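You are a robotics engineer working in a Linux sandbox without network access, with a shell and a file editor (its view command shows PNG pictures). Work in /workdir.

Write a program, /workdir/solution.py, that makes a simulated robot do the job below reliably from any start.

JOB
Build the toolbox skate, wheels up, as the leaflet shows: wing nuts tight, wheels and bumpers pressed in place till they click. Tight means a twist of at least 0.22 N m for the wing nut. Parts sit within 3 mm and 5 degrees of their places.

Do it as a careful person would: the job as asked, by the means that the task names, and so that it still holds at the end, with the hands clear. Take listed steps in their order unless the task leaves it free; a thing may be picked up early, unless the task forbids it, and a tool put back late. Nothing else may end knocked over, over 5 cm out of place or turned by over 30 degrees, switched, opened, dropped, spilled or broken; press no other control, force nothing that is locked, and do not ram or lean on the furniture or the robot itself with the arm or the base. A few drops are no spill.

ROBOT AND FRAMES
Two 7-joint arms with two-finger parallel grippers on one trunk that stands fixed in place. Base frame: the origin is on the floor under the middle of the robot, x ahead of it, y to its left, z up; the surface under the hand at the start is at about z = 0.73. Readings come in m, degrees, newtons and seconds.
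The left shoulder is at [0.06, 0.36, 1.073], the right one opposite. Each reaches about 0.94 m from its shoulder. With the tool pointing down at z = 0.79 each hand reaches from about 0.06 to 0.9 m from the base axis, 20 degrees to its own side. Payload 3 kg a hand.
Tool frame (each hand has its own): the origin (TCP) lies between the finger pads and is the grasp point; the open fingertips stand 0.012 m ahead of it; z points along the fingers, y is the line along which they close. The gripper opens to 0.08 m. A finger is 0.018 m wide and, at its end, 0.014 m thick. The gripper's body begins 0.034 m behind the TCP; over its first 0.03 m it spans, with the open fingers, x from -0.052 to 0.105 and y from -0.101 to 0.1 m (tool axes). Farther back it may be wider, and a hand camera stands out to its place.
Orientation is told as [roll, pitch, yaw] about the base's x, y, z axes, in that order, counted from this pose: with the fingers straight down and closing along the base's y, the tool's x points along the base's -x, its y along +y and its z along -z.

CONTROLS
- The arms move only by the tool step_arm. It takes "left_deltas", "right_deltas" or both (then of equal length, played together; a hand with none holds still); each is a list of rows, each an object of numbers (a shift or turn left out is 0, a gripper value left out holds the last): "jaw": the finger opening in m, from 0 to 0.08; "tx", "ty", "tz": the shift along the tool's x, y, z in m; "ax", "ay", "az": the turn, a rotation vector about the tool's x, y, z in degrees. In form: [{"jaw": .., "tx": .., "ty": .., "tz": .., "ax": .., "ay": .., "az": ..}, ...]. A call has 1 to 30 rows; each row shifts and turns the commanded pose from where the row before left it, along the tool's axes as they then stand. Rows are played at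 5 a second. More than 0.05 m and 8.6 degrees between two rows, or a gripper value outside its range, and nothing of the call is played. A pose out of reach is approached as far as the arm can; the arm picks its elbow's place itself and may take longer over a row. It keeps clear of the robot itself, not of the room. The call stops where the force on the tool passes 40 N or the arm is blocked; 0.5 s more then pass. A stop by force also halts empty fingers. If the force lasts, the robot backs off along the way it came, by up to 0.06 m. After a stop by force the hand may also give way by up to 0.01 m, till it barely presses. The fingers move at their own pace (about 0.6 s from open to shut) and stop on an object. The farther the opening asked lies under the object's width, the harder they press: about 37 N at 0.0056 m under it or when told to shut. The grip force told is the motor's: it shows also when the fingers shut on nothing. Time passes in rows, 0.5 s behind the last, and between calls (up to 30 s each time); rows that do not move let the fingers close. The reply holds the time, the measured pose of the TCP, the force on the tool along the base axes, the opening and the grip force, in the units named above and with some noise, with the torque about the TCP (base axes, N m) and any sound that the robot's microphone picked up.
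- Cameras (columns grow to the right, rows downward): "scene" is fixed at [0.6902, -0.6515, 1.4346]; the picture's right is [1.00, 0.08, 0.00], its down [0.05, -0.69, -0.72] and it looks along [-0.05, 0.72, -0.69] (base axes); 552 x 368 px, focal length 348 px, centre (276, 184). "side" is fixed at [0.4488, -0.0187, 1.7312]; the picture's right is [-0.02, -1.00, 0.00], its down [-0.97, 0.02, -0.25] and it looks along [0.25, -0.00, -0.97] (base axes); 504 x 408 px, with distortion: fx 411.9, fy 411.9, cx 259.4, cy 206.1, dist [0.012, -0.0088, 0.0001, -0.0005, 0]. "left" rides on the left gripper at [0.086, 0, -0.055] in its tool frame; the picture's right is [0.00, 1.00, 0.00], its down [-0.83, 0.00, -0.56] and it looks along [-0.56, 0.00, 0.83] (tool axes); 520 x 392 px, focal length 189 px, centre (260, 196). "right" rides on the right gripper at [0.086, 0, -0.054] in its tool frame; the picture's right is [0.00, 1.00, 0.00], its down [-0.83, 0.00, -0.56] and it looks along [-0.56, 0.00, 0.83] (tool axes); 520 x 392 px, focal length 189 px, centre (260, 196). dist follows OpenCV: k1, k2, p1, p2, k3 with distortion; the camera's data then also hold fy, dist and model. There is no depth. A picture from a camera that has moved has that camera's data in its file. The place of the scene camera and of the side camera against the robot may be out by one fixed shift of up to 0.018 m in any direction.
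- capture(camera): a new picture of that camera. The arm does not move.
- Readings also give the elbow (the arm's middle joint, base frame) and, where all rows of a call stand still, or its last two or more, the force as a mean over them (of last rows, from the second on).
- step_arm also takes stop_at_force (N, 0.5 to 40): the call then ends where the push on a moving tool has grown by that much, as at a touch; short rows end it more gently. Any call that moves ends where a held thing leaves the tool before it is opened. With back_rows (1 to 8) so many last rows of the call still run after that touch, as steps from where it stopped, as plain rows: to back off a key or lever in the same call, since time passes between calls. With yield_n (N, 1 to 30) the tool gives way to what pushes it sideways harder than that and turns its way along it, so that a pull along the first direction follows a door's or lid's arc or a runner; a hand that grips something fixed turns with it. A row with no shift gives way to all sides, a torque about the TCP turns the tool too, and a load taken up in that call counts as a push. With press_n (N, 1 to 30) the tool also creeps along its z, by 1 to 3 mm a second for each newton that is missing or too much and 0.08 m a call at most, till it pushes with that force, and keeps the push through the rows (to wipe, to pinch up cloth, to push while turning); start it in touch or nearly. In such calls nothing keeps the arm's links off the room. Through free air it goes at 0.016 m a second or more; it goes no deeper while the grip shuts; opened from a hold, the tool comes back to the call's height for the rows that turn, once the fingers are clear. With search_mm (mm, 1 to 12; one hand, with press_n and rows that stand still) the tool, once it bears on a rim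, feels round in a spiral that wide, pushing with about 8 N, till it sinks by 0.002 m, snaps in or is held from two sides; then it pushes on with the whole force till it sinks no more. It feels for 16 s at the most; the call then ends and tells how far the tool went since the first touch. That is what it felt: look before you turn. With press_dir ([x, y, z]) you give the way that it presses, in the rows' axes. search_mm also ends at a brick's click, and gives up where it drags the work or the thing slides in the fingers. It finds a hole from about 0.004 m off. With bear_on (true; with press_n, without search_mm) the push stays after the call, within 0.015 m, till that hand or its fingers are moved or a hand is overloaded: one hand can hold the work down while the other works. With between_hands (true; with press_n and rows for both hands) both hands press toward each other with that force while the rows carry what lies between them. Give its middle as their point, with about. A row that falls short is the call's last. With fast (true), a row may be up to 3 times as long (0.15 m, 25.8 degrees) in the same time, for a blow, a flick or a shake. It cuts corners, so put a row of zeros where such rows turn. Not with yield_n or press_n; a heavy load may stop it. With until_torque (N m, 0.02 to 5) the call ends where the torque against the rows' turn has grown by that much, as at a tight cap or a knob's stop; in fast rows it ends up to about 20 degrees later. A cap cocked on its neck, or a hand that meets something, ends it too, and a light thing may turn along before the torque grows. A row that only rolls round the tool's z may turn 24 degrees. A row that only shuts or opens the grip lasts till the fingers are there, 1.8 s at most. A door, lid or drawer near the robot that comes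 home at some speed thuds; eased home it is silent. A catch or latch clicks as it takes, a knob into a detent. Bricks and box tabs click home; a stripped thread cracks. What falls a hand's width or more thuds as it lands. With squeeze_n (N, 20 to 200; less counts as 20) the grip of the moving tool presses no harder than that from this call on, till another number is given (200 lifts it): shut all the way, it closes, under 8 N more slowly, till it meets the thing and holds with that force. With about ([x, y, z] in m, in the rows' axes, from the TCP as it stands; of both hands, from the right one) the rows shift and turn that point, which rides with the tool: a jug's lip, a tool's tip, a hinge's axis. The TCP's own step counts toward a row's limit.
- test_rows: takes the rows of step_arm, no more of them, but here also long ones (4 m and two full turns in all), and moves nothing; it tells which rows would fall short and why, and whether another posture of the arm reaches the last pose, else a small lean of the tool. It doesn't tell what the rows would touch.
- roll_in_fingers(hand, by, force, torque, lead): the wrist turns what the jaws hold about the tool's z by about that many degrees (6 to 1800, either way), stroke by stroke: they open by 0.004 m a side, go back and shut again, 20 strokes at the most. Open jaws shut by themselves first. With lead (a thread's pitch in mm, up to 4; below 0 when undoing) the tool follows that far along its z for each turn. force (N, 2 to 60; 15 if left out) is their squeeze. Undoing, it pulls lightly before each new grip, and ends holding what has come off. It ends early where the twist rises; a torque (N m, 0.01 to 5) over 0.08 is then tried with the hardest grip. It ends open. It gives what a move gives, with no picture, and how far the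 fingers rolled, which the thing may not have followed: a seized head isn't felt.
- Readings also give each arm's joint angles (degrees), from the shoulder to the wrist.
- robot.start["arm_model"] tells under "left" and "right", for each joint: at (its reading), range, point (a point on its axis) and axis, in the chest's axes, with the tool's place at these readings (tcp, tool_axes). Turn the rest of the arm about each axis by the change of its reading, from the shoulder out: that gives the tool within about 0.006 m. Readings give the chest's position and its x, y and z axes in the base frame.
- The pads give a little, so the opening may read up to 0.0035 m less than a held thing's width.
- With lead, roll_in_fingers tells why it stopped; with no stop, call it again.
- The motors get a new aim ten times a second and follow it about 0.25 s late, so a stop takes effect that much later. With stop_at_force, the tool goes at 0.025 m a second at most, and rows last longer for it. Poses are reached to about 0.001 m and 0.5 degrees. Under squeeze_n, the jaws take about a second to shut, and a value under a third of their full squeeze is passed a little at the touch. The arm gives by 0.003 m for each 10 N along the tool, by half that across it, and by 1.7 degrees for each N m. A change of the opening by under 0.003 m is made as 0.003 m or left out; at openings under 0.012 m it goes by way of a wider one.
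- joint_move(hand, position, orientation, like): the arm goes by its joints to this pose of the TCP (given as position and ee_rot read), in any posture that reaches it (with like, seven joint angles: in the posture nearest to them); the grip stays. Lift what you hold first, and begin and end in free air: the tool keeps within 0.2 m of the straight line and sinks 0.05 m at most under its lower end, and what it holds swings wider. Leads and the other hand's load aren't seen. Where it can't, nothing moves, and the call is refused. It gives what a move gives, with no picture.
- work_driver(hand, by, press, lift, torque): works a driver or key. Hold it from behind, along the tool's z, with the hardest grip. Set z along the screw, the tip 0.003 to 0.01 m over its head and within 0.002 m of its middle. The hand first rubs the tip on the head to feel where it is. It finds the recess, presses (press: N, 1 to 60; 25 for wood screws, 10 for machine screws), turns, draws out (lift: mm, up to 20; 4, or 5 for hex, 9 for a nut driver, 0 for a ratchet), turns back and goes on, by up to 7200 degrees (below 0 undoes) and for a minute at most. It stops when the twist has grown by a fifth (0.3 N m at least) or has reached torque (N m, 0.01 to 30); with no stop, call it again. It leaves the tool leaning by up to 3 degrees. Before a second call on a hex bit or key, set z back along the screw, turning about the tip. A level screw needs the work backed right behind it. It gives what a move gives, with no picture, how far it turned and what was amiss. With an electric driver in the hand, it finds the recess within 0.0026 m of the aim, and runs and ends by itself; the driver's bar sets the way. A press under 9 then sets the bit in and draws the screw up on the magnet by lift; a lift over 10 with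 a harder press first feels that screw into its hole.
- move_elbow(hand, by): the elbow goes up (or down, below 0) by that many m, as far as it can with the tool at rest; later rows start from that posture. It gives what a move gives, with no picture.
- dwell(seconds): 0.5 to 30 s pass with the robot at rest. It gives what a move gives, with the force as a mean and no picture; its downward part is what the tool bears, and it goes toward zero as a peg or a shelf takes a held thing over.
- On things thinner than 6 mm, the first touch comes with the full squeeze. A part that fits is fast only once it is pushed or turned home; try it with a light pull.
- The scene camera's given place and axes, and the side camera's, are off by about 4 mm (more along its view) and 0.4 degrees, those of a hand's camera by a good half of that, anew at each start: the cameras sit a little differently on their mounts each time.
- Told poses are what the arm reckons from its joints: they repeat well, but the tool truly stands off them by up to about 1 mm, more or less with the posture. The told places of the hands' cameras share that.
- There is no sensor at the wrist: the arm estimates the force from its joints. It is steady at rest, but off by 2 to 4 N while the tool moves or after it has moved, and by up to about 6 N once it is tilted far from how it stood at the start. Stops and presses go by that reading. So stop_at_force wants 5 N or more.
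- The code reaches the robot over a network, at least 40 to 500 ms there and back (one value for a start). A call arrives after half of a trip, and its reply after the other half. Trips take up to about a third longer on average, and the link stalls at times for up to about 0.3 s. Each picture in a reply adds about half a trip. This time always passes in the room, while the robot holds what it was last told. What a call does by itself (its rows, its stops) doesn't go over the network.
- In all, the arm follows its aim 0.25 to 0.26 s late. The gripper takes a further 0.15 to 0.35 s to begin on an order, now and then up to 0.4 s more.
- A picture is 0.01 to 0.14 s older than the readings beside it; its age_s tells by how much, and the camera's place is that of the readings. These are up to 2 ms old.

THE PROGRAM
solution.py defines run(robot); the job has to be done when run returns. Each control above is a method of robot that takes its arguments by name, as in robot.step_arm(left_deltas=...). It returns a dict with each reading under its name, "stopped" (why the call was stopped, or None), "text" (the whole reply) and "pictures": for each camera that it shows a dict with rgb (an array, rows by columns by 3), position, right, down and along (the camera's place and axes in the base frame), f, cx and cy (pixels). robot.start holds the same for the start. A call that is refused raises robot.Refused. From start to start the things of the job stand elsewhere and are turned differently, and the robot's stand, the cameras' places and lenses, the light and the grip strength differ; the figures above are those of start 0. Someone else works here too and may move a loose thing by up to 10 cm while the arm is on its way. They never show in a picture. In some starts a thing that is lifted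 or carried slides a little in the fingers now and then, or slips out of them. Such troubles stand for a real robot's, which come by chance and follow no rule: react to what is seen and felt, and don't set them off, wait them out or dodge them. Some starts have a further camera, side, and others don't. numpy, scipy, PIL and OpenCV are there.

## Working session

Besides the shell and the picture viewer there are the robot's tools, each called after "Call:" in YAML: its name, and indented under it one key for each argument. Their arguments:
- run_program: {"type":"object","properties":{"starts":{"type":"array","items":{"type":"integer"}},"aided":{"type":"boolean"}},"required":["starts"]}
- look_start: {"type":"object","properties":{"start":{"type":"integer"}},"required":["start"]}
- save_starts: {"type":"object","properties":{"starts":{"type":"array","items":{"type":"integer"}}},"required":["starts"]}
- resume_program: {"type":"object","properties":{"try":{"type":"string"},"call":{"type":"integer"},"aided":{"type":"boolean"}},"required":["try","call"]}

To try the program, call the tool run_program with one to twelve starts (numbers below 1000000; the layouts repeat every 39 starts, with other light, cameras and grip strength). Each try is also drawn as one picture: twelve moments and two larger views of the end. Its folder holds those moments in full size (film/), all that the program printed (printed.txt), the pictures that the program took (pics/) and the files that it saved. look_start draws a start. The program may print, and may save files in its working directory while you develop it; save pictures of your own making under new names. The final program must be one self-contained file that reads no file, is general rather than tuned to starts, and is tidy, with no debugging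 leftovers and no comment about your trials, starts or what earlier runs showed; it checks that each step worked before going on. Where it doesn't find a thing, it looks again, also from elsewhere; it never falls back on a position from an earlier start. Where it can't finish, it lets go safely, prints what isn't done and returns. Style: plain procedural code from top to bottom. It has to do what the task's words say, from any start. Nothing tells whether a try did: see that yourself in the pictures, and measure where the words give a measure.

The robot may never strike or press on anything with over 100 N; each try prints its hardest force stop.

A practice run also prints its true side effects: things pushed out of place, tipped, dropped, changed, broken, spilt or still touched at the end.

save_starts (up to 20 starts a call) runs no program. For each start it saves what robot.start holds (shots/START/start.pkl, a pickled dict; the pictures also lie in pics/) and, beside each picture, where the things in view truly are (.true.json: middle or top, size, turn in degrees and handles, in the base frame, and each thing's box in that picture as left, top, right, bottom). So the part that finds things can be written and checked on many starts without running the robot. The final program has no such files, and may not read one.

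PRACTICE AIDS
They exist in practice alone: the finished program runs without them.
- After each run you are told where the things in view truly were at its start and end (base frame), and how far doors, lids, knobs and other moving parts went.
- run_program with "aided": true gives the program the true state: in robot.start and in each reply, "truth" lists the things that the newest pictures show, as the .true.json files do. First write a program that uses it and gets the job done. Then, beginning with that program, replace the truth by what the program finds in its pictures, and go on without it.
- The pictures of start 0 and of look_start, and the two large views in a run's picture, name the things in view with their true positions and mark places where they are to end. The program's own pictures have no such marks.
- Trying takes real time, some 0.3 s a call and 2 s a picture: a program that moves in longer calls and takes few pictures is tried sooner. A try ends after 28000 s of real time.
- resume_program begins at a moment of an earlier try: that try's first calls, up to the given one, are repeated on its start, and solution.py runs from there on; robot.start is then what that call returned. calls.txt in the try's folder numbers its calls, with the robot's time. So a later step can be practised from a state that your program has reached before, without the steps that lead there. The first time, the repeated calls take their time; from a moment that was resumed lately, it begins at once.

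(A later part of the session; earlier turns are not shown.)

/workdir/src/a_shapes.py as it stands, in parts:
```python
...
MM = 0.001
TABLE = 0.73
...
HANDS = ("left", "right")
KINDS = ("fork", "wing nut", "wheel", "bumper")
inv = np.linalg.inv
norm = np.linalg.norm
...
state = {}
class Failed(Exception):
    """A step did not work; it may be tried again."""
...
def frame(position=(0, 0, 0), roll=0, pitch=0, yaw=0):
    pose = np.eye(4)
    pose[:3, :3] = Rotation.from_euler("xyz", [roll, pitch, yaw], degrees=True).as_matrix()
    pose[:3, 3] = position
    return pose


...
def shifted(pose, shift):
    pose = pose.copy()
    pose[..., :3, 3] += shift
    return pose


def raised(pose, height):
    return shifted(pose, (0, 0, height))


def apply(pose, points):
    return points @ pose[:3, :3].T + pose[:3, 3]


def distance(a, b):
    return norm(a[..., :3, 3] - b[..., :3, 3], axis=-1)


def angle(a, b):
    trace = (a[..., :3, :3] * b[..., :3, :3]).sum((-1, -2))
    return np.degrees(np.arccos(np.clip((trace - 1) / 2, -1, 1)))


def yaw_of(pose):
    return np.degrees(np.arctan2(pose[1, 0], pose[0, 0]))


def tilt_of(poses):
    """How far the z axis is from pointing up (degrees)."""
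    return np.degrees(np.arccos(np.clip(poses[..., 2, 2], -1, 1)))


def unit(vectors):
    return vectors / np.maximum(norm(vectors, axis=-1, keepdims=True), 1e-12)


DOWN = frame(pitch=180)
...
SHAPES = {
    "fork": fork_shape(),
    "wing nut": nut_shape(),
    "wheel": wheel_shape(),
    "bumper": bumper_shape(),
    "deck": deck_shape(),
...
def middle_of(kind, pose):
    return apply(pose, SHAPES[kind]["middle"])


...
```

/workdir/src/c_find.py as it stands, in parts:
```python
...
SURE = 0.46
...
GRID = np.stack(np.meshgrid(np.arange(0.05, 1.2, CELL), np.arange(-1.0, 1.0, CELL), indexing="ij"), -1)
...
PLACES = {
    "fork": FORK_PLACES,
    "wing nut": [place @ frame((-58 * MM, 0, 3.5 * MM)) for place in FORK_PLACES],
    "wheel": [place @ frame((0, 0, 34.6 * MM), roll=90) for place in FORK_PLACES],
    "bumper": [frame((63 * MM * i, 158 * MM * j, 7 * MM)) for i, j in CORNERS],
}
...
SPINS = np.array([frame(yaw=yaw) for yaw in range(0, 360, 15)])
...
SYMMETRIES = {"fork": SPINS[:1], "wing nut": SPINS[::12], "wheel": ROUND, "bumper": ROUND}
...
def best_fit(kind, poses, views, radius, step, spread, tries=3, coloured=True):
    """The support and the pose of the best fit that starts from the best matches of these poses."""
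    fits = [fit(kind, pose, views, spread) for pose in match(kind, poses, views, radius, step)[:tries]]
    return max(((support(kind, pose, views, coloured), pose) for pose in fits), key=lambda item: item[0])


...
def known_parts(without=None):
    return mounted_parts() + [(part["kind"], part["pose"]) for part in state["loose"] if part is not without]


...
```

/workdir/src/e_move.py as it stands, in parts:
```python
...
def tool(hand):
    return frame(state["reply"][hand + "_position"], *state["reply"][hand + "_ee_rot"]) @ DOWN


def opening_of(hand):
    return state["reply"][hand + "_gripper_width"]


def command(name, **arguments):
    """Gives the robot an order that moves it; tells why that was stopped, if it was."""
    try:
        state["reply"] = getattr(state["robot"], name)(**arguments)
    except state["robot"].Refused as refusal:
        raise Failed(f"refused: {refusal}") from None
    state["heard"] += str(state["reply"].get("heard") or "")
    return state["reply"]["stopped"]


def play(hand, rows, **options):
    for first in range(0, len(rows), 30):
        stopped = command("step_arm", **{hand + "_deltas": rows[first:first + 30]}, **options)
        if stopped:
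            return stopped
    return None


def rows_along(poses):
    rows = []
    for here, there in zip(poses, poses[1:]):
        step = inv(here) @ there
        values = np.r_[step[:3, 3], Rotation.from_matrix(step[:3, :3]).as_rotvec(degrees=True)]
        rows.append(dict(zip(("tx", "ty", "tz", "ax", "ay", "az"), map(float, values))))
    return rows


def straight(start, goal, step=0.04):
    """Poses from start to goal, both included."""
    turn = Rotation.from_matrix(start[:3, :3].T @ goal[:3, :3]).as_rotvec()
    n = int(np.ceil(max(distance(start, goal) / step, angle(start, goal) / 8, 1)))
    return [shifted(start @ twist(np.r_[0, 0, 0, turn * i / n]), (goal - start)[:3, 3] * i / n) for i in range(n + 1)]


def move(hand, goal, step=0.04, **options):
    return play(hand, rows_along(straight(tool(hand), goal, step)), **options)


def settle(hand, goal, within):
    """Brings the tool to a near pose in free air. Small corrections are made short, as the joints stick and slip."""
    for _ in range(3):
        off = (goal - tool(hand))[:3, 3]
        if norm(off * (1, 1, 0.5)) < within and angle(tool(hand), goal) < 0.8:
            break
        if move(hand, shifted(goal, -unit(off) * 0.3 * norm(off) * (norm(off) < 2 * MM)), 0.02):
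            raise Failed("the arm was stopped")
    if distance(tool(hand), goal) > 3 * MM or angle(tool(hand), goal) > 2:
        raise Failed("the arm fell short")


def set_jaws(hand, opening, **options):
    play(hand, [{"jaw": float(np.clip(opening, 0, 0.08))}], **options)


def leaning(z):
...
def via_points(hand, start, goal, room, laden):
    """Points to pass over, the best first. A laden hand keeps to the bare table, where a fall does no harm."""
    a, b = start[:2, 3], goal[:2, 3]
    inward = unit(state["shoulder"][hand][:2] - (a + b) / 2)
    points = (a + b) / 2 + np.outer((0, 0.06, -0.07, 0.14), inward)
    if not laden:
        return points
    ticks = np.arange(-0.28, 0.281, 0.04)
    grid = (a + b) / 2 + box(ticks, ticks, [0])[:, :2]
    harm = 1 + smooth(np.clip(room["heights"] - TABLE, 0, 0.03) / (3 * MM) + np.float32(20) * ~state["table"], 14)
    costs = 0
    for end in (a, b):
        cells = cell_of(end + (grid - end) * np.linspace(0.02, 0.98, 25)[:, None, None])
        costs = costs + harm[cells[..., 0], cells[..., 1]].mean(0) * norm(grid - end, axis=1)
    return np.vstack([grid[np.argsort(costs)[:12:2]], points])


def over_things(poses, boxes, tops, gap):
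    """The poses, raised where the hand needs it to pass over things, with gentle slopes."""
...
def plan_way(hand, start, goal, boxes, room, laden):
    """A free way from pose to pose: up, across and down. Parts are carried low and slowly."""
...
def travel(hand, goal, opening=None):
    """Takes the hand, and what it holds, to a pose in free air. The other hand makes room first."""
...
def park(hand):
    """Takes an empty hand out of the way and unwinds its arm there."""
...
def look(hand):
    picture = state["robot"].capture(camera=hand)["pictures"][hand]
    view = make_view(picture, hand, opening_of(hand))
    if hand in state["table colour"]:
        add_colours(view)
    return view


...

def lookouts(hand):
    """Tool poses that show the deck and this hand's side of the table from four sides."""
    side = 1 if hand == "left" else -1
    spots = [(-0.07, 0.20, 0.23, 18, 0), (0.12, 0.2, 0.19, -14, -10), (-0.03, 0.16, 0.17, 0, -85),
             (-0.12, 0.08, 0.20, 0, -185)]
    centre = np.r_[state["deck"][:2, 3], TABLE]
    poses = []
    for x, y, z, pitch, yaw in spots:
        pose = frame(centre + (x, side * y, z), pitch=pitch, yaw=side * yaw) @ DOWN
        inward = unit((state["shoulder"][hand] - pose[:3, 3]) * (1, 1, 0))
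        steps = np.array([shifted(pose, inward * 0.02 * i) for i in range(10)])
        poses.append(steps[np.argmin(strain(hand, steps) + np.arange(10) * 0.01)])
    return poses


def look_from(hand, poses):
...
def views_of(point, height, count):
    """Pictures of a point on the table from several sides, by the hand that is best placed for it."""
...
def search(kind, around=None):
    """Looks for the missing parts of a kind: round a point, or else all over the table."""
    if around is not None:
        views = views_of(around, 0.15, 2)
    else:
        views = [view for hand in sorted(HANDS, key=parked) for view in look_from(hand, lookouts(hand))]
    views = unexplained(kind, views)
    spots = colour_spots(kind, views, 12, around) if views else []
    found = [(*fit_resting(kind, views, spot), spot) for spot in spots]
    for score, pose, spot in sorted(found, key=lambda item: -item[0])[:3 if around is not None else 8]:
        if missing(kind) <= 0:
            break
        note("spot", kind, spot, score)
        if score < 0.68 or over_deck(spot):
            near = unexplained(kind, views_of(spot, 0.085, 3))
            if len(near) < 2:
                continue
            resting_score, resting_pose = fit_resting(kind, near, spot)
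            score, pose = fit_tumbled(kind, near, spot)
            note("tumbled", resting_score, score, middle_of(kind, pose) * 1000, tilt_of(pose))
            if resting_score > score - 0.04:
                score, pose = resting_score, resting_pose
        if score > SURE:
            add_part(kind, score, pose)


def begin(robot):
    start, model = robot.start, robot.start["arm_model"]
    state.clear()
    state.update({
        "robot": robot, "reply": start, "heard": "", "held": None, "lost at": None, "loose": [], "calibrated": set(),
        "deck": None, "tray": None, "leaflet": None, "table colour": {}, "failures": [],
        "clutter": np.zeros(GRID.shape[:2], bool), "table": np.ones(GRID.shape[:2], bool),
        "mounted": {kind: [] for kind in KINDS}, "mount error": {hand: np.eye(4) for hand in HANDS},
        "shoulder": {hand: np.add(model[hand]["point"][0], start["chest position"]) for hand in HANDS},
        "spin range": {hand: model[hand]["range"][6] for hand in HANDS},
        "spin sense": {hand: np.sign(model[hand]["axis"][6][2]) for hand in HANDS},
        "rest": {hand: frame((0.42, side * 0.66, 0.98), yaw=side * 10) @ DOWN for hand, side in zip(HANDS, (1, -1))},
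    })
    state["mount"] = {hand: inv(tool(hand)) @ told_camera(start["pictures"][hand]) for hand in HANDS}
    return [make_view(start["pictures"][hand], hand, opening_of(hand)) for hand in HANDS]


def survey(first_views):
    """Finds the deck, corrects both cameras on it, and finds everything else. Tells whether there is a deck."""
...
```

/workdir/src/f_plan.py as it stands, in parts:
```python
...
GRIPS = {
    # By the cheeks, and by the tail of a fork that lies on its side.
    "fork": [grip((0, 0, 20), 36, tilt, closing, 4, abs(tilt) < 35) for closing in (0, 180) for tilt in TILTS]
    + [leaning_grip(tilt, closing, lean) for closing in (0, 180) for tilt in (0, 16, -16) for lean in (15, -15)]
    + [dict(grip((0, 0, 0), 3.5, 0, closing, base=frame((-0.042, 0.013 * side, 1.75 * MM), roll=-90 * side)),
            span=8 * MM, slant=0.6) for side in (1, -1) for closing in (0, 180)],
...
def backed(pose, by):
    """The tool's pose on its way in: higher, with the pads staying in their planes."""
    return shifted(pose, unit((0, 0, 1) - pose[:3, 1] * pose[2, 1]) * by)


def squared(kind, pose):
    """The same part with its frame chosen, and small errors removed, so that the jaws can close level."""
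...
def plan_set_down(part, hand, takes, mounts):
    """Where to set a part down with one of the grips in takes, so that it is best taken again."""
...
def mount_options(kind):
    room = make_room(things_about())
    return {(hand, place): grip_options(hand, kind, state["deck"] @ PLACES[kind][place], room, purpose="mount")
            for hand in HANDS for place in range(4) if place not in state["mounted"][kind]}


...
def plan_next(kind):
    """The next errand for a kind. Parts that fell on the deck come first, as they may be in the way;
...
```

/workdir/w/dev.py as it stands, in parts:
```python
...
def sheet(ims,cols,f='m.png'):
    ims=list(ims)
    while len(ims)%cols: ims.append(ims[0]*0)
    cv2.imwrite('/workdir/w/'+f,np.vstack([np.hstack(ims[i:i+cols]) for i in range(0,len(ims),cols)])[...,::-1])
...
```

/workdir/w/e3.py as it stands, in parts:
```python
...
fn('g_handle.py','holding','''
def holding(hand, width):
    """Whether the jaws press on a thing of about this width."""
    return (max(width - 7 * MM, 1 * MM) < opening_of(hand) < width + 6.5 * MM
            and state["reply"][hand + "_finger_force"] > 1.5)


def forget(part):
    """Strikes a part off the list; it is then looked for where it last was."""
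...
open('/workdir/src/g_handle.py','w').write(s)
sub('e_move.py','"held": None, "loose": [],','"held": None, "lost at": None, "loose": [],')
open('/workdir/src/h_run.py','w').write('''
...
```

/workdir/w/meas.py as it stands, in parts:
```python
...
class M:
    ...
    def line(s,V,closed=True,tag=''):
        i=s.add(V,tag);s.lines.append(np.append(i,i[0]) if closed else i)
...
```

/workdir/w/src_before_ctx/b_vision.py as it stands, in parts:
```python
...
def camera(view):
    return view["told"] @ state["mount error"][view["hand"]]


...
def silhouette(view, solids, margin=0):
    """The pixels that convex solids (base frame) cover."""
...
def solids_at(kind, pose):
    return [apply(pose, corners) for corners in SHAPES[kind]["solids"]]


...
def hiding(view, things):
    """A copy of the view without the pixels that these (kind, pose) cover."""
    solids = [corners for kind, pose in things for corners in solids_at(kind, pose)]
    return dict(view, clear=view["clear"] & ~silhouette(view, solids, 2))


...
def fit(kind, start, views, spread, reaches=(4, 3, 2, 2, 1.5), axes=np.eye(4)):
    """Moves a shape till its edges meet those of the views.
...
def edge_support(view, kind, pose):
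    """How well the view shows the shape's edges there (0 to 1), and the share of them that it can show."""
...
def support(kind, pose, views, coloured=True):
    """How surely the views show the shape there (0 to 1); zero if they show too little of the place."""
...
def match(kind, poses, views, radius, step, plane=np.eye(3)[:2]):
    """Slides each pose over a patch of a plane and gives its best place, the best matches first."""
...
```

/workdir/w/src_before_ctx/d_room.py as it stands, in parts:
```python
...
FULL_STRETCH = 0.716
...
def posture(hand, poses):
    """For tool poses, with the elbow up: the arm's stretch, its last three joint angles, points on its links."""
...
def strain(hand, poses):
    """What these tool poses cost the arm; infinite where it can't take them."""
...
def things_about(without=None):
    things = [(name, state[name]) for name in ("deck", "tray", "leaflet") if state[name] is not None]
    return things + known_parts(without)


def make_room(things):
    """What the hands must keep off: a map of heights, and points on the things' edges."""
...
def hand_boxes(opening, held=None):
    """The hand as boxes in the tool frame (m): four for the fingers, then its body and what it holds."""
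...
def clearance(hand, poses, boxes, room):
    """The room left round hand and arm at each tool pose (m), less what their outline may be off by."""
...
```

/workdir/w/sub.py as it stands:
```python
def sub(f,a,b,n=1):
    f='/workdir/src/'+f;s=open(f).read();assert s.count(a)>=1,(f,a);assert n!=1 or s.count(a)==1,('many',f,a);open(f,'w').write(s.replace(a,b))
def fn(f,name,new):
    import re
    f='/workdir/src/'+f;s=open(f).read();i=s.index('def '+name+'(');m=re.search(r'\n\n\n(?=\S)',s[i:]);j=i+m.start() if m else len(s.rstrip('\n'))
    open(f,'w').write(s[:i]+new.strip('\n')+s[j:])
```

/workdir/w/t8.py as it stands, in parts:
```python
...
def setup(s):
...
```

```bash
sleep 200; cd /workdir/w; cat t8a.txt t8b.txt | cut -c1-260
```

```text
0 R2 L0 L3 L1 | R_ R2 R1 L0 L3 | L0 R1 R^ R2 L^ L3 | L0 R1 L3 R2 33s
1 R1 L3 L0 L2 | L3 R1 R0 R2 | R^ R2 R^ R0 L^ L3 L^ R1 | R1 L3 R2 R0 83s
2 L0 L2 L3 NONE[[0.904, 0.275, 0.73]] | R_ R0 R2 R1 R3 | R^ R2 L^ L0 R^ R1 R^ R3 | R1 L0 R2 R3 54s
3 R2 L0 L3 NONE[[0.941, 0.283, 0.73]] | L2 R1 R_ R3 R_ L0 | L^(5) R^(4) R2 L3 L^ R1 R^ L0 | L0 R1 R3 R2 60s
4 L0 L2 L3 L1 | L3 R1 R2 R0 | R1 L0 L^ L3 R^ R2 | R1 L0 L3 R2 38s
5 R2 L0 L3 L1 | R1 R0 R2 R_ R3 | L0 L1 L^ L3 L^ R2 | L0 L3 R1 R2 48s
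6 R2 L1 L0 L3 | R_ R1 L0 L3 R2 | R1 R^ R2 L^ L3 L^ L0 | L0 R1 R3 R2 54s
7 L0 L1 R2 R3 | R_ R3 R2 R1 R0 | R1 L^ R2 L^ L3 L^ L0 | L0 R1 R2 R3 56s
8 L0 L2 R1 L3 | R1 R3 R2 L0 | R1 R2 R^ R3 L^ R0 | R1 L0 R2 R3 42s
9 L0 L1 L3 L2 | L1 R0 R2 R3 | L^ L3 L^ L0 R^ L1 L^ R2 | R1 R2 R3 L0 66s
10 L0 L2 L3 R1 | R_(4) R1 R0 R2 R3 | R0 R^ R2 L^ L3 L^ R1 | R1 L3 L0 R2 65s
11 L0 R2 L1 L3 | L1 L3 R2 R0 | R1 L3 L^ R2 R^ R0 | L0 L3 R1 R2 47s
12 R2 L1 L3 L0(4) | R1 R3 R2 R0 | L0 L^ R2 R^ R3 L^ R1 | R1 L0 R3 R2 48s
13 L0 R2 L3 L1 | R2 L3 L1 R0 | L^ R1 R^ R2 R^(4) R0 R^(4) R3 | R1 R2 R3 R_ L0 81s
14 L0 L3 L2 L1 | R1 R3 R_ R2 L_ L0 | R^(4) L0 L2 L^ R1 R^ R3 | R1 L0 R2 L3 85s
15 L0 L2 L3 R1 | R_ R2 L3 R_ L1 L_ L0 | L^ L3 L^ L0 R^ R2 R^ R1 | R1 L3 L0 R2 75s
20 L0 L1 L3 L2 | R3 R2 R1 R_ R0 | R^ R2 R^ R3 R^ R1 L^ L0 | R1 L0 R2 R3 61s
21 L0 L2 R1 L3 | R1 L2 R_ R0 R_ L3 | L^ R1 R^ L2 R^ L0 R^ R3 | R1 R3 R0 R2 85s
22 L0 L1 L2 R3 | R2 R_ R0 R_ L3 R_ L1 | L0 L^ L3 R^ R2 R^ R1 | R1 R2 R3 R_ L0 69s
23 L0 L2 L1 NONE[[0.937, 0.423, 0.73]] | R_ L1 R3 R_ L2 R_ L0 | R^ L2 L^ L0 L^ R3 R^ R1 | R1(4) L0 L2 R3 162s
24 R2 L0 L3 L1 | L3 R0 R_ R2 NONE[[0.919, -0.29, 0.73]] | R0 R1 L2 L^ L3 | R1 R2 R0 L3 37s
25 L0 L3 L2 L1 | L3 L2 R_ L0 R_ L1 | L^ L0 L^ L2 R^ L3 R^ R1 | R1 L3 R2 R0 68s
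26 L0 L2 L3 L1 | L3 R1 R0 R2 | R0 R^ R2 R^ R1 L^(4)!way L3 | R1 L3 R2 R_ L0 63s
27 R2 R0 L3 L1 | L3 L2 R1 R_ R0 | L^ L3 L^ L2 R^ R0 L^(4) R1 | R1 R_(6)!way R2 R3 R0(4) 60s
28 L0 L2 L1 L3 | L1 L3 R2 L0 | L0 L1 R^ R2 R^(4)!way R3 | L0 R1 R3 R2 51s
29 L0 R3 L2 L1 | L0 R3 R1 R_ R2 | R^ R1 R^ R3 L^ L0 L^ L2 | R1 L0 L3 L2 62s
30 L0 L1 R3 L2 | L0 R2 R1 R_ R3 | R_ R^ L3 L^ L1 L^ L0 L^ L2 | R1 R3(4) L0 L2 72s
31 L0 R2 L3 L1 | L3 R1 R2 R0 | R^ R^ R3 L1 L0 L^ L2 | R1 L0 R3 R2 37s
32 R3 L1 L2 L0 | L0 R2 L1 L_ R3 | L1 L^ L3 L^ L2 L^ L0 | L0 L2 R1 R3 63s
33 L0 L2 L3 L1 | L1 R0 R2 L3 | L^ L3 L^ L1 L^ R2 R^ R0 | R1 L3 R2 R_ L0 75s
```

```bash
cd /workdir/src; cat > g_handle.py <<'E'


# ---------------------------------------------------------------- taking and setting down

def note(*words):
    pass


def nearby(point, without=None, within=0.25):
    """The parts near a point, which may hide what lies behind them."""
    return [(kind, pose) for kind, pose in known_parts(without) if norm(middle_of(kind, pose) - point) < within]


def in_front(view, kind, pose, without=None):
    """A copy of the view without what stands between the camera and this part."""
    eye, middle = camera(view)[:3, 3], middle_of(kind, pose)
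    foot = apply(pose, SHAPES[kind]["corners"])[:, 2].min()
    solids = [corners for other, at in nearby(middle, without) if norm(middle_of(other, at) - middle) > 5 * MM
              for corners in solids_at(other, at)
              if corners[:, 2].max() > foot + 2 * MM and norm(corners.mean(0) - eye) < norm(middle - eye)]
    return dict(view, clear=view["clear"] & ~silhouette(view, solids, 2))


def refind(part, view):
    """Fits a loose part afresh in a near view. Tells whether it is still about where it was."""
    kind, pose = part["kind"], part["pose"]
    view = in_front(view, kind, pose, part)
    level = kind != "wheel" and tilt_of(squared(kind, pose)) < 2
    pivot = frame(middle_of(kind, pose))
    turned = [pivot @ frame(yaw=yaw) @ inv(pivot) @ pose for yaw in range(-12, 13, 4)]
    score, pose = best_fit(kind, turned, [view], 8, 1, (4, 4, 0.3, 0.3, 0.3, 6) if level else (4, 4, 0.7, 4, 4, 5), 2)
    note("refind", kind, score, (middle_of(kind, pose) - middle_of(kind, part["pose"])) / MM, angle(pose, part["pose"]))
    if score > SURE:
        part.update(pose=pose, score=score)
    return score > SURE


def forget(part):
    """Strikes a part off the list; it is then looked for where it last was."""
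    state["loose"] = [other for other in state["loose"] if other is not part]
    state["lost"] = (part["kind"], middle_of(part["kind"], part["pose"]))


def take(plan):
    """Hovers over the part, looks at it once more, and grips it."""
    hand, part, (_, pose, opening) = plan["hand"], plan["part"], plan["take"]
    kind, choice = part["kind"], GRIPS[part["kind"]][plan["grip"]]
    travel(hand, backed(pose, 0.05), opening)
    if not refind(part, look(hand)):
        forget(part)
        raise Failed(f"the {kind} is not where it was seen")
    room = make_room(things_about(part))
    poses = squared(kind, part["pose"]) @ SYMMETRIES[kind] @ choice["pose"]
    poses = poses[(angle(poses, pose) < 25) & (abs(poses[:, 2, 1]) < choice["slant"] + 0.03)]
    poses = poses[np.argsort(angle(poses, pose) + 30 * abs(poses[:, 2, 1]))]
    poses = poses[(clearance(hand, poses, hand_boxes(opening), room) > -0.5 * MM)
                  & (posture(hand, poses)[0] < FULL_STRETCH + 1 * MM)]
    if not len(poses):
        raise Failed(f"the grip does not suit the {kind} as it lies")
    pose = poses[0]
    settle(hand, backed(pose, 0.05), 2.5 * MM)
    rows = rows_along(straight(tool(hand), backed(pose, 0.045), 0.005) + straight(backed(pose, 0.045), pose, 0.005)[1:])
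    forget(part)
    if play(hand, rows, stop_at_force=10) and distance(tool(hand), pose) > 2 * MM:
        note("met", (tool(hand) - pose)[:3, 3] / MM, state["reply"][hand + "_force"])
        move(hand, backed(pose, 0.05), 0.02)
        raise Failed(f"the fingers met something over the {kind}")
    settle(hand, pose, 1.3 * MM)
    set_jaws(hand, 0)
    note("grip", kind, opening_of(hand) / MM, state["reply"][hand + "_finger_force"], (tool(hand) - pose)[:3, 3] / MM)
    if not holding(hand, choice["width"]):
        let_go(hand, opening)
        raise Failed(f"the jaws missed the {kind}")
    state["lost"] = None
    state["held"] = dict(hand=hand, kind=kind, width=choice["width"], opening=opening, number=plan["grip"],
                         grip=choice["held"])


def held_pose():
    return tool(state["held"]["hand"]) @ inv(state["held"]["grip"])


def check_hold():
    held = state["held"]
    if not holding(held["hand"], held["width"]):
        raise Failed(f"the {held['kind']} has left the fingers")


def measure_grip(view):
    """Measures how the held part sits in the fingers, since it may have slid down or tipped."""
    check_hold()
    held = state["held"]
    kind, at = held["kind"], view["tool"]
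    ahead = unit(np.cross(at[:3, 1], (0, 0, 1)))
    axes = np.eye(4)
    axes[:3, :3] = np.c_[ahead, at[:3, 1], np.cross(ahead, at[:3, 1])]
    # A bumper is squashed by the grip, so its size in the picture says nothing of its distance.
    free = np.array([kind != "bumper", 1, 1, 1, 1, 40 if kind == "wing nut" else 1])
    reaches = (5, 4, 3, 2, 1.5)
    expected = at @ inv(held["grip"])
    pose = fit(kind, expected, [view], free * (2, 1, 0.5 * free[0], 0.3, 0.7, 0.3), reaches, axes)
    score = support(kind, pose, [view], False)
    tipped = [at @ frame(pitch=pitch) @ inv(held["grip"]) for pitch in range(-42, 43, 6) if kind == "fork" or abs(pitch) < 25]
    starts = match(kind, tipped, [view], 12, 1, np.array([ahead * free[0], axes[:3, 2]]))[:3]
    slid = [fit(kind, start, [view], free * (3, 1, 3, 0.3, 6, 0.3), reaches, axes) for start in [pose] + starts]
    other_score, other = max(((support(kind, other, [view], False), other) for other in slid), key=lambda item: item[0])
    show = lambda p: np.r_[axes[:3, :3].T @ (p - expected)[:3, 3] / MM, Rotation.from_matrix((inv(axes) @ p @ inv(expected) @ axes)[:3, :3]).as_rotvec(degrees=True)]
    note("in hand", kind, score, show(pose), other_score, show(other))
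    if other_score > score + 0.06:
        score, pose = other_score, other
    if score > 0.45:
        held["grip"] = inv(pose) @ at


def aligned(kind, target, near):
    """The tool pose, nearest to a planned one, that brings the held part to the target."""
    turns = [frame(yaw=yaw) for yaw in np.arange(0, 360, 0.5)]
    if kind == "fork" or (kind == "wing nut" and tilt_of(target) > 5):
        turns = SYMMETRIES[kind]
    elif kind != "wing nut":
        turns += [frame(roll=180) @ turn for turn in turns]
    poses = target @ np.array(turns) @ state["held"]["grip"]
    return poses[angle(poses, near).argmin()]


def let_go(hand, opening):
    """Opens the jaws and draws the hand back."""
    state["held"] = None
    rows = rows_along(straight(tool(hand), backed(tool(hand), 0.045), 0.015))
    play(hand, [{"jaw": float(min(opening, 0.08))}] + rows + [{}])


def lower(hand, goal, beyond, force, step=1 * MM):
    """Goes down toward a pose, and a little beyond, till it bears. Tells how far over the pose it then is."""
    move(hand, raised(goal, -beyond), step, stop_at_force=force)
    if state["held"]:
        check_hold()
    return tool(hand)[2, 3] - goal[2, 3]


def resists_pull(hand, by):
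    """Pulls upward with about 2 N for each mm. Tells whether the held part stays down."""
    low = tool(hand)
    move(hand, raised(low, by), 2 * MM)
    check_hold()
    note("pulled", (tool(hand) - low)[2, 3] / MM, state["reply"][hand + "_force"])
    return tool(hand)[2, 3] - low[2, 3] < 0.4 * by


def set_down(plan):
    """Lowers the held part onto the table and lets go. If it lies other than planned, it is looked for."""
    hand, held, (_, planned, opening) = plan["hand"], state["held"], plan["put"]
    kind, room = held["kind"], make_room(things_about())
    travel(hand, over_things(planned[None], hand_boxes(opening, held), room, 0.016)[0])
    measure_grip(look(hand))
    goal = aligned(kind, plan["release"], planned)
    able = np.isfinite(strain(hand, goal[None])[0]) and clearance(hand, goal[None], hand_boxes(opening), room)[0] > -2 * MM
    goal = goal if able else planned
    settle(hand, over_things(goal[None], hand_boxes(opening, held), room, 0.009)[0], 2 * MM)
    over = lower(hand, goal, 5 * MM, 5, 1 * MM)
    note("set down", kind, able, over / MM)
    let_go(hand, max(opening, opening_of(hand) + 7 * MM))
    if able and abs(over) < 6 * MM:
        state["loose"].append(dict(kind=kind, pose=plan["rest"], score=1))
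    else:
        state["lost"] = (kind, middle_of(kind, plan["rest"]))


def drag(plan):
    """Presses the shut fingers on a part and slides it along the table."""
    hand, part = plan["hand"], plan["part"]
    before = middle_of(part["kind"], part["pose"])
    travel(hand, raised(plan["touch"], 0.05), 0)
    found = refind(part, look(hand))
    forget(part)
    if not found:
        raise Failed(f"the {part['kind']} is not where it was seen")
    touch = shifted(plan["touch"], np.clip(middle_of(part["kind"], part["pose"]) - before, -3 * MM, 3 * MM) * (1, 1, 0))
    move(hand, raised(touch, 0.01), 0.01, stop_at_force=10)
    note("touch", lower(hand, touch, 9 * MM, 5) / MM)
    rows = rows_along(straight(tool(hand), shifted(tool(hand), plan["shift"]), 5 * MM))
    play(hand, rows, press_n=5, press_dir=(-tool(hand)[2, :3]).tolist())
    note("dragged", state["reply"][hand + "_force"], (tool(hand) - touch)[:3, 3] / MM)
    move(hand, raised(tool(hand), 0.05), 0.02)
    state["lost"] = (part["kind"], before + plan["shift"])


# ---------------------------------------------------------------- mounting

THREAD_PITCH = 1.25 * MM
WING_ROOM = 42 * MM
TIGHT = 0.62  # N m as read: the twist asked for, and the most that the reading is off by
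ENTRY = {"fork": 13.5 * MM, "wing nut": 10 * MM, "wheel": 12.5 * MM, "bumper": 12.3 * MM}


def deck_seen(view):
    """The deck as it lies against this hand here; the arm's own small errors change with its posture."""
    things = nearby(view["tool"][:3, 3], within=0.4)
    if state["held"]:
        things.append((state["held"]["kind"], view["tool"] @ inv(state["held"]["grip"])))
    view = hiding(view, things)
    deck = fit("deck", state["deck"], [view], (2, 2, 0.4, 0.05, 0.05, 0.2))
    if edge_support(view, "deck", deck)[0] < 0.35:
        deck = best_fit("deck", [state["deck"] @ frame(yaw=yaw) for yaw in range(-6, 7, 2)], [view], 20, 2,
                        (4, 4, 0.4, 0.05, 0.05, 2), 2, False)[1]
        deck = state["deck"] = deck if edge_support(view, "deck", deck)[0] > 0.5 else state["deck"]
    note("deck", edge_support(view, "deck", deck), (inv(state["deck"]) @ deck)[:3, 3] / MM)
    return deck


def aim(plan):
    """Hovers over the place and sights part and deck. Gives the tool's pose with the part seated."""
    hand, kind = plan["hand"], state["held"]["kind"]
    hover = 0.04 if kind == "wheel" else ENTRY[kind] + 0.012
    goal = aligned(kind, state["deck"] @ PLACES[kind][plan["place"]], plan["put"][1])
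    if distance(tool(hand), goal) > hover + 0.01 or angle(tool(hand), goal) > 10:
        travel(hand, raised(goal, hover))
    for _ in range(3):
        settle(hand, raised(goal, hover), 2.5 * MM)
        view = look(hand)
        measure_grip(view)
        before, goal = goal, aligned(kind, deck_seen(view) @ PLACES[kind][plan["place"]], plan["put"][1])
        if (clearance(hand, goal[None], hand_boxes(state["held"]["width"]), make_room(things_about()))[0] < -2.5 * MM
                or angle(goal, plan["put"][1]) > (8 if kind == "wing nut" else 35)):
            raise Failed(f"the {kind} has slid too far in the fingers")
        if distance(before, goal) < 4 * MM and angle(before, goal) < 4:
            break
    settle(hand, raised(goal, hover if kind == "wheel" else ENTRY[kind] + 4 * MM), 0.6 * MM)
    return goal


def feel_in(hand, goal, force=10):
    """Feels round for the hole from where the part bears. Gives the goal as that has shifted it."""
    play(hand, [{}], press_n=force, search_mm=3, press_dir=(-tool(hand)[2, :3]).tolist())
    note("search", (tool(hand) - goal)[:3, 3] / MM, state["reply"]["stopped"], state["heard"])
    check_hold()
    return shifted(goal, (tool(hand) - goal)[:3, 3] * (1, 1, 0))


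def seat_fork(hand, goal):
    over = lower(hand, goal, 4 * MM, 9, 2 * MM)
    note("fork over", over / MM)
    for _ in range(2):
        if over > 2.5 * MM:
            goal = feel_in(hand, goal)
            over = tool(hand)[2, 3] - goal[2, 3]
    return over < 2.5 * MM


def clicked():
    return "snap" in state["heard"] or "click" in state["heard"]


def press_home(hand, goal):
    """Pushes a wheel or a bumper over its catch. Tells whether it clicked, or else holds against a light pull."""
    for force in (22, 30, 36):
        if not clicked():
            over = lower(hand, goal, 20 * MM, force, 1.5 * MM)
            note("press", force, over / MM, state["heard"], state["reply"][hand + "_force"])
    return clicked() or (tool(hand)[2, 3] - goal[2, 3] < 2.5 * MM and resists_pull(hand, 4 * MM))


def seat_wheel(hand, goal):
    over = lower(hand, goal, 0, 8, 3 * MM)
    note("wheel over", over / MM)
    return over < 8 * MM and press_home(hand, goal)


def seat_bumper(hand, goal):
    over = lower(hand, goal, 0, 13, 1.5 * MM)
    note("bumper over", over / MM, opening_of(hand) / MM)
    if over > 6 * MM and not clicked():
        goal = feel_in(hand, goal, 13)
    return (clicked() or tool(hand)[2, 3] - goal[2, 3] < 6 * MM) and press_home(hand, goal)


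def turned_about(pose, centre, degrees):
    """The pose turned clockwise, as seen from above, about a vertical line."""
    return frame(centre, yaw=-degrees) @ frame(-centre) @ pose


def turn_rows(degrees, pace):
    count = int(np.ceil(abs(degrees) / pace))
    return [{"az": float(degrees / count)}] * count


def tighten(hand, stud):
    """Runs a started nut down in half turns, in the middle of the wrist's range. Tells whether it then resists."""
    seat = state["deck"] @ PLACES["wing nut"][0]
    height = np.clip(held_pose()[2, 3] - seat[2, 3], 0, 8 * MM)
    spin = state["reply"][hand + "_joint angles"][6] - np.mean(state["spin range"][hand])
    last = yaw_of(tool(hand)) - 90 - spin * state["spin sense"][hand]
    level = (seat @ GRIPS["wing nut"][0]["pose"])[2, 3] + height
    set_jaws(hand, WING_ROOM)
    settle(hand, frame(np.r_[stud[:2], level], yaw=yaw_of(tool(hand)) + 180) @ DOWN, 0.6 * MM)
    for _ in range(24):
        left = (yaw_of(tool(hand)) - last + 90) % 360 - 90
        rows = [{"jaw": WING_ROOM}]
        if left < 60:
            sink = float(np.clip(height, 0, THREAD_PITCH / 2))
            rows += turn_rows(-180, 22.5) + [{"tz": sink}]
            left, height = left + 180, height - sink
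        play(hand, rows + [{"jaw": 0}])
        if not 10 * MM < opening_of(hand) < 38 * MM:
            break
        stopped = play(hand, turn_rows(left, 22.5 if height > 2.5 * MM else 8), until_torque=0.5)
        note("stroke", left, height / MM, state["reply"][hand + "_torque"][2], opening_of(hand) / MM, state["reply"][hand + "_force"], bool(stopped))
        for _ in range(6 if stopped else 0):
            if state["reply"][hand + "_torque"][2] < TIGHT:
                play(hand, turn_rows(8, 4) + [{}] * 2)
                note("tight", state["reply"][hand + "_torque"][2])
        if state["reply"][hand + "_torque"][2] >= TIGHT:
            return
    let_go(hand, WING_ROOM)
    state["lost"] = ("wing nut", stud)
    raise Failed("the wing nut did not get tight")


def seat_nut(hand, goal):
    """Sets the nut on its stud and gives it half a turn; if a light pull then finds it caught, tightens it."""
    over = lower(hand, goal, -5 * MM, 6)
    note("nut over", over / MM)
    if over > 9.5 * MM:
        feel_in(hand, goal, 8)
    start, stud = tool(hand), held_pose()[:3, 3]
    stopped = play(hand, rows_along([turned_about(start, stud, degrees) for degrees in np.linspace(0, 180, 24)]), press_n=6)
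    low = tool(hand)
    note("nut turned", stopped, (low[2, 3] - goal[2, 3]) / MM, state["reply"][hand + "_force"])
    if not resists_pull(hand, 8 * MM):
        play(hand, [{"tz": -0.015}] + turn_rows(-max(angle(start, low), 1), 22.5))
        return False
    tighten(hand, (start + low)[:3, 3] / 2 if angle(start, low) > 170 else stud)
    return True


def shows_seated(view, kind, place):
    target = deck_seen(view) @ PLACES[kind][place]
    poses = target @ SPINS[:12 if kind == "wing nut" else 1]
    score, pose = best_fit(kind, poses, [in_front(view, kind, target)], 9, 1, (4, 4, 0, 0, 0, 8), 2, False)
    note("seat", kind, score, (pose - target)[:3, 3] / MM)
    return score > 0.45 and distance(pose, target) < 2.5 * MM


def mount(plan):
    """Brings the held part to its place, seats it, lets go and checks it in a picture."""
    hand, kind, place = plan["hand"], state["held"]["kind"], plan["place"]
    seat = {"fork": seat_fork, "wing nut": seat_nut, "wheel": seat_wheel, "bumper": seat_bumper}[kind]
    for _ in range(3):
        goal = aim(plan)
        state["heard"] = ""
        if seat(hand, goal):
            break
        move(hand, raised(goal, 0.03), 0.01)
    else:
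        raise Failed(f"the {kind} did not go in")
    let_go(hand, plan["put"][2])
    state["mounted"][kind].append(place)
    point = middle_of(kind, state["deck"] @ PLACES[kind][place])
    if not (shows_seated(look(hand), kind, place) or any(shows_seated(view, kind, place) for view in views_of(point, 0.1, 2))):
        state["mounted"][kind].remove(place)
        state["lost"] = (kind, point)
        raise Failed(f"the {kind} does not sit in its place")


def stays_fast(hand):
    """A part taken from about its place may be fast there already; if so, it is finished there and left."""
    held = state["held"]
    kind, pose = held["kind"], held_pose()
    for place in set(range(4)) - set(state["mounted"][kind]):
        off = (pose - state["deck"] @ PLACES[kind][place])[:3, 3]
        if norm(off[:2]) < 4 * MM and off[2] < ENTRY[kind] and resists_pull(hand, (8 if kind == "wing nut" else 4) * MM):
            if kind == "wing nut":
                tighten(hand, pose[:3, 3])
            elif kind != "fork":
                lower(hand, pose @ held["grip"], 20 * MM, 30, 1.5 * MM)
            let_go(hand, max(held["opening"], WING_ROOM))
            state["mounted"][kind].append(place)
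            return True
    return False
E
cat > h_run.py <<'E'


# ---------------------------------------------------------------- the job

MOST_STEPS = 150
MOST_SEARCHES = 6


def put_aside():
    """Sets the held part down on the table, to take it afresh."""
    held = state["held"]
    plan = plan_set_down(held, held["hand"], {held["number"]: (0, None, None)}, mount_options(held["kind"]))
    if plan is None:
        raise Failed(f"no place to set the {held['kind']} down")
    set_down(plan)


def put_down_here():
    """Lowers the held part onto whatever is under it, and lets go."""
    held = state["held"]
    hand, pose = held["hand"], held_pose()
    if holding(hand, held["width"]):
        move(hand, raised(tool(hand), TABLE - pose[2, 3]), 2 * MM, stop_at_force=6)
    state["lost"] = (held["kind"], pose[:3, 3])
    let_go(hand, held["opening"])


def run_errand(plan):
    part = plan["part"]
    note("PLAN", part["kind"], plan["hand"], plan["place"], plan["grip"], plan["cost"], middle_of(part["kind"], part["pose"]))
    try:
        if plan["grip"] is None:
            drag(plan)
            return
        take(plan)
        if not stays_fast(plan["hand"]):
            set_down(plan) if plan["place"] is None else mount(plan)
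    except Failed:
        state["failures"].append((part["kind"], middle_of(part["kind"], part["pose"]), (plan["hand"], plan["grip"])))
        raise


def advance(kind):
    """Does the next thing that is needed to get a kind mounted."""
    held = state["held"]
    if held and holding(held["hand"], held["width"]) and held.get("tries", 0) < 2:
        held["tries"] = held.get("tries", 0) + 1
        put_aside()
    elif held:
        put_down_here()
    elif state["lost"]:
        (lost, point), state["lost"] = state["lost"], None
        search(lost, np.r_[point[:2], TABLE + 0.01])
    else:
        plan = plan_next(kind)
        if plan:
            run_errand(plan)
        else:
            note("LOOK")
            state["searches"][kind] += 1
            state["loose"] = [part for part in state["loose"] if part["kind"] != kind]
            search(kind)


def unfinished():
    return [kind for kind in KINDS if len(state["mounted"][kind]) < 4]


def run(robot):
    if not survey(begin(robot)):
        print("Not done: the deck was not found, so nothing is mounted.")
        return
    for _ in range(MOST_STEPS):
        if not unfinished() or state["searches"][unfinished()[0]] > MOST_SEARCHES:
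            break
        try:
            advance(unfinished()[0])
        except Failed as trouble:
            note("FAILED", trouble)
            print(f"Trying again: {trouble}.")
    try:
        if state["held"]:
            put_down_here()
        for hand in HANDS:
            park(hand)
    except Failed as trouble:
        print(f"The hands may not be clear: {trouble}.")
    for kind in unfinished():
        print(f"Not done: {4 - len(state['mounted'][kind])} of the 4 {kind}s are not mounted.")
E
PYTHONPATH=/workdir/w python3 - <<'E'
from sub import *
sub('e_move.py','''def command(name''','''def holding(hand, width):
    """Whether the jaws press on a thing of about this width; rubber is squashed a good deal."""
    return (max(0.68 * width - 2 * MM, 1 * MM) < opening_of(hand) < width + 6.5 * MM
            and state["reply"][hand + "_finger_force"] > 1.5)


def command(name''')
sub('e_move.py','''    rows = []
    for leg in plan_way(hand, tool(hand), goal, boxes, make_room(things_about()), held is not None):
        if distance(leg[0], leg[-1]) > 0.1 * MM or len(leg) > 2 or angle(leg[0], leg[-1]) > 0.1:
            rows += rows_along(leg) + [{}]
    if opening is not None:
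        rows += [{}] * max(5 - len(rows), 0)
        rows[min(2, len(rows) - 5)]["jaw"] = float(opening)
    stopped = play(hand, rows)
    if stopped:
''','''    for _ in range(3):
        rows = []
        for leg in plan_way(hand, tool(hand), goal, boxes, make_room(things_about()), held is not None):
            if distance(leg[0], leg[-1]) > 0.1 * MM or len(leg) > 2 or angle(leg[0], leg[-1]) > 0.1:
                rows += rows_along(leg) + [{}]
        if opening is not None:
            rows += [{} for _ in range(5 - len(rows))]
            rows[min(2, len(rows) - 5)]["jaw"] = float(opening)
        stopped = play(hand, rows)
        if not (stopped and "left the tool" in stopped and held and holding(hand, held["width"])):
            break
        note("still held", opening_of(hand) / MM)
    if stopped:
''')
sub('e_move.py','"held": None, "lost at": None,','"held": None, "lost": None,')
sub('e_move.py','"failures": [],\n','"failures": [], "searches": dict.fromkeys(KINDS, 0),\n')
sub('e_move.py','''def lookouts(hand):
    """Tool poses that show the deck and this hand's side of the table from four sides."""''','''def lookouts(hand, again=0):
    """Tool poses that show the deck and this hand's side of the table from four sides; others each time."""''')
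sub('e_move.py','''    centre = np.r_[state["deck"][:2, 3], TABLE]
    poses = []
    for x, y, z, pitch, yaw in spots:
        pose = frame(centre + (x, side * y, z), pitch=pitch, yaw=side * yaw) @ DOWN''','''    centre = np.r_[state["deck"][:2, 3], TABLE] + apply(frame(yaw=137 * again), np.array([0.04 * min(again, 3), 0, 0]))
    poses = []
    for x, y, z, pitch, yaw in spots:
        pose = frame(centre + (x, side * y, z), pitch=pitch, yaw=side * (yaw + 25 * (again % 3))) @ DOWN''')
sub('e_move.py','''        views = [view for hand in sorted(HANDS, key=parked) for view in look_from(hand, lookouts(hand))]
''','''        views = [view for hand in sorted(HANDS, key=parked)
                 for view in look_from(hand, lookouts(hand, state["searches"][kind]))]
        if views and support("deck", state["deck"], views, False) < 0.3:
            turned = [state["deck"] @ frame(yaw=yaw) for yaw in range(-30, 31, 3)]
            score, deck = best_fit("deck", turned, views, 110, 4, (10, 10, 0, 0, 0, 3), 2, False)
            state["deck"] = deck if score > 0.35 else state["deck"]
''')
E
cat ../w/t8a.txt ../w/t8b.txt | cut -c1-200 | grep -E "^(1[6-9]|3[4-8]) "
```

```text
16 L1 L0 L3 L2 | L0 R2 R1 R_ R3 | R^ R3 R^ R1 L^ L0 L^ L2 | L0 L1 R3 R2(5) 79s
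17 L1(4) L3 R2 L0 | L1 R3 L0 L_ R2 | L0 L^ R2 R^ R1 drag90/0 R3(4) | L0 L3 L1 R2 51s
34 L0(4) L2 L3 R1 | R_ R3 R2 R_ R0 R_ R1 | R^ R2 L^ L3 L^ R1 L^ L0 | L0 R1 L3 R2 76s
```

```bash
cd /workdir/w; cat t8a.txt t8b.txt | cut -c1-200 | grep -E "^(1[89]|3[5-8]) "; cat > t15.py <<'E'
__name__='x';exec(open('t8.py').read())
def top(s,sc=2):
    room=make_room(things_about());h=np.clip((room['heights']-TABLE)/.05,0,1)**.5
    im=cv2.applyColorMap((h*255).astype(np.uint8),cv2.COLORMAP_VIRIDIS)[...,::-1].copy()
    for hd in HANDS:
        d=norm(GRID-state['shoulder'][hd][:2],axis=2);im[abs(d-.881)<.0015]=(255,0,0);im[abs(d-.80)<.0013]=(255,160,0)
    im=im[100:420,180:620][::-1,::-1]
    im=cv2.resize(im,None,fx=1.2,fy=1.2,interpolation=0);cv2.putText(im,str(s),(5,25),0,.9,(255,255,255),2);return im
ims=[]
for s in map(int,sys.argv[1:]):
    setup(s);ims.append(top(s))
sheet(ims,3)
E
python3 t15.py 2 3 23 24 35 17
```

```text
35 R1 L0 L2 L3 | R1 R0 R_ R3 NONE[[0.911, -0.207, 0.73]] | R^ R2 R^ R1 L^ L0 L^ L3 | L0 L3 R1 R2 65s
```

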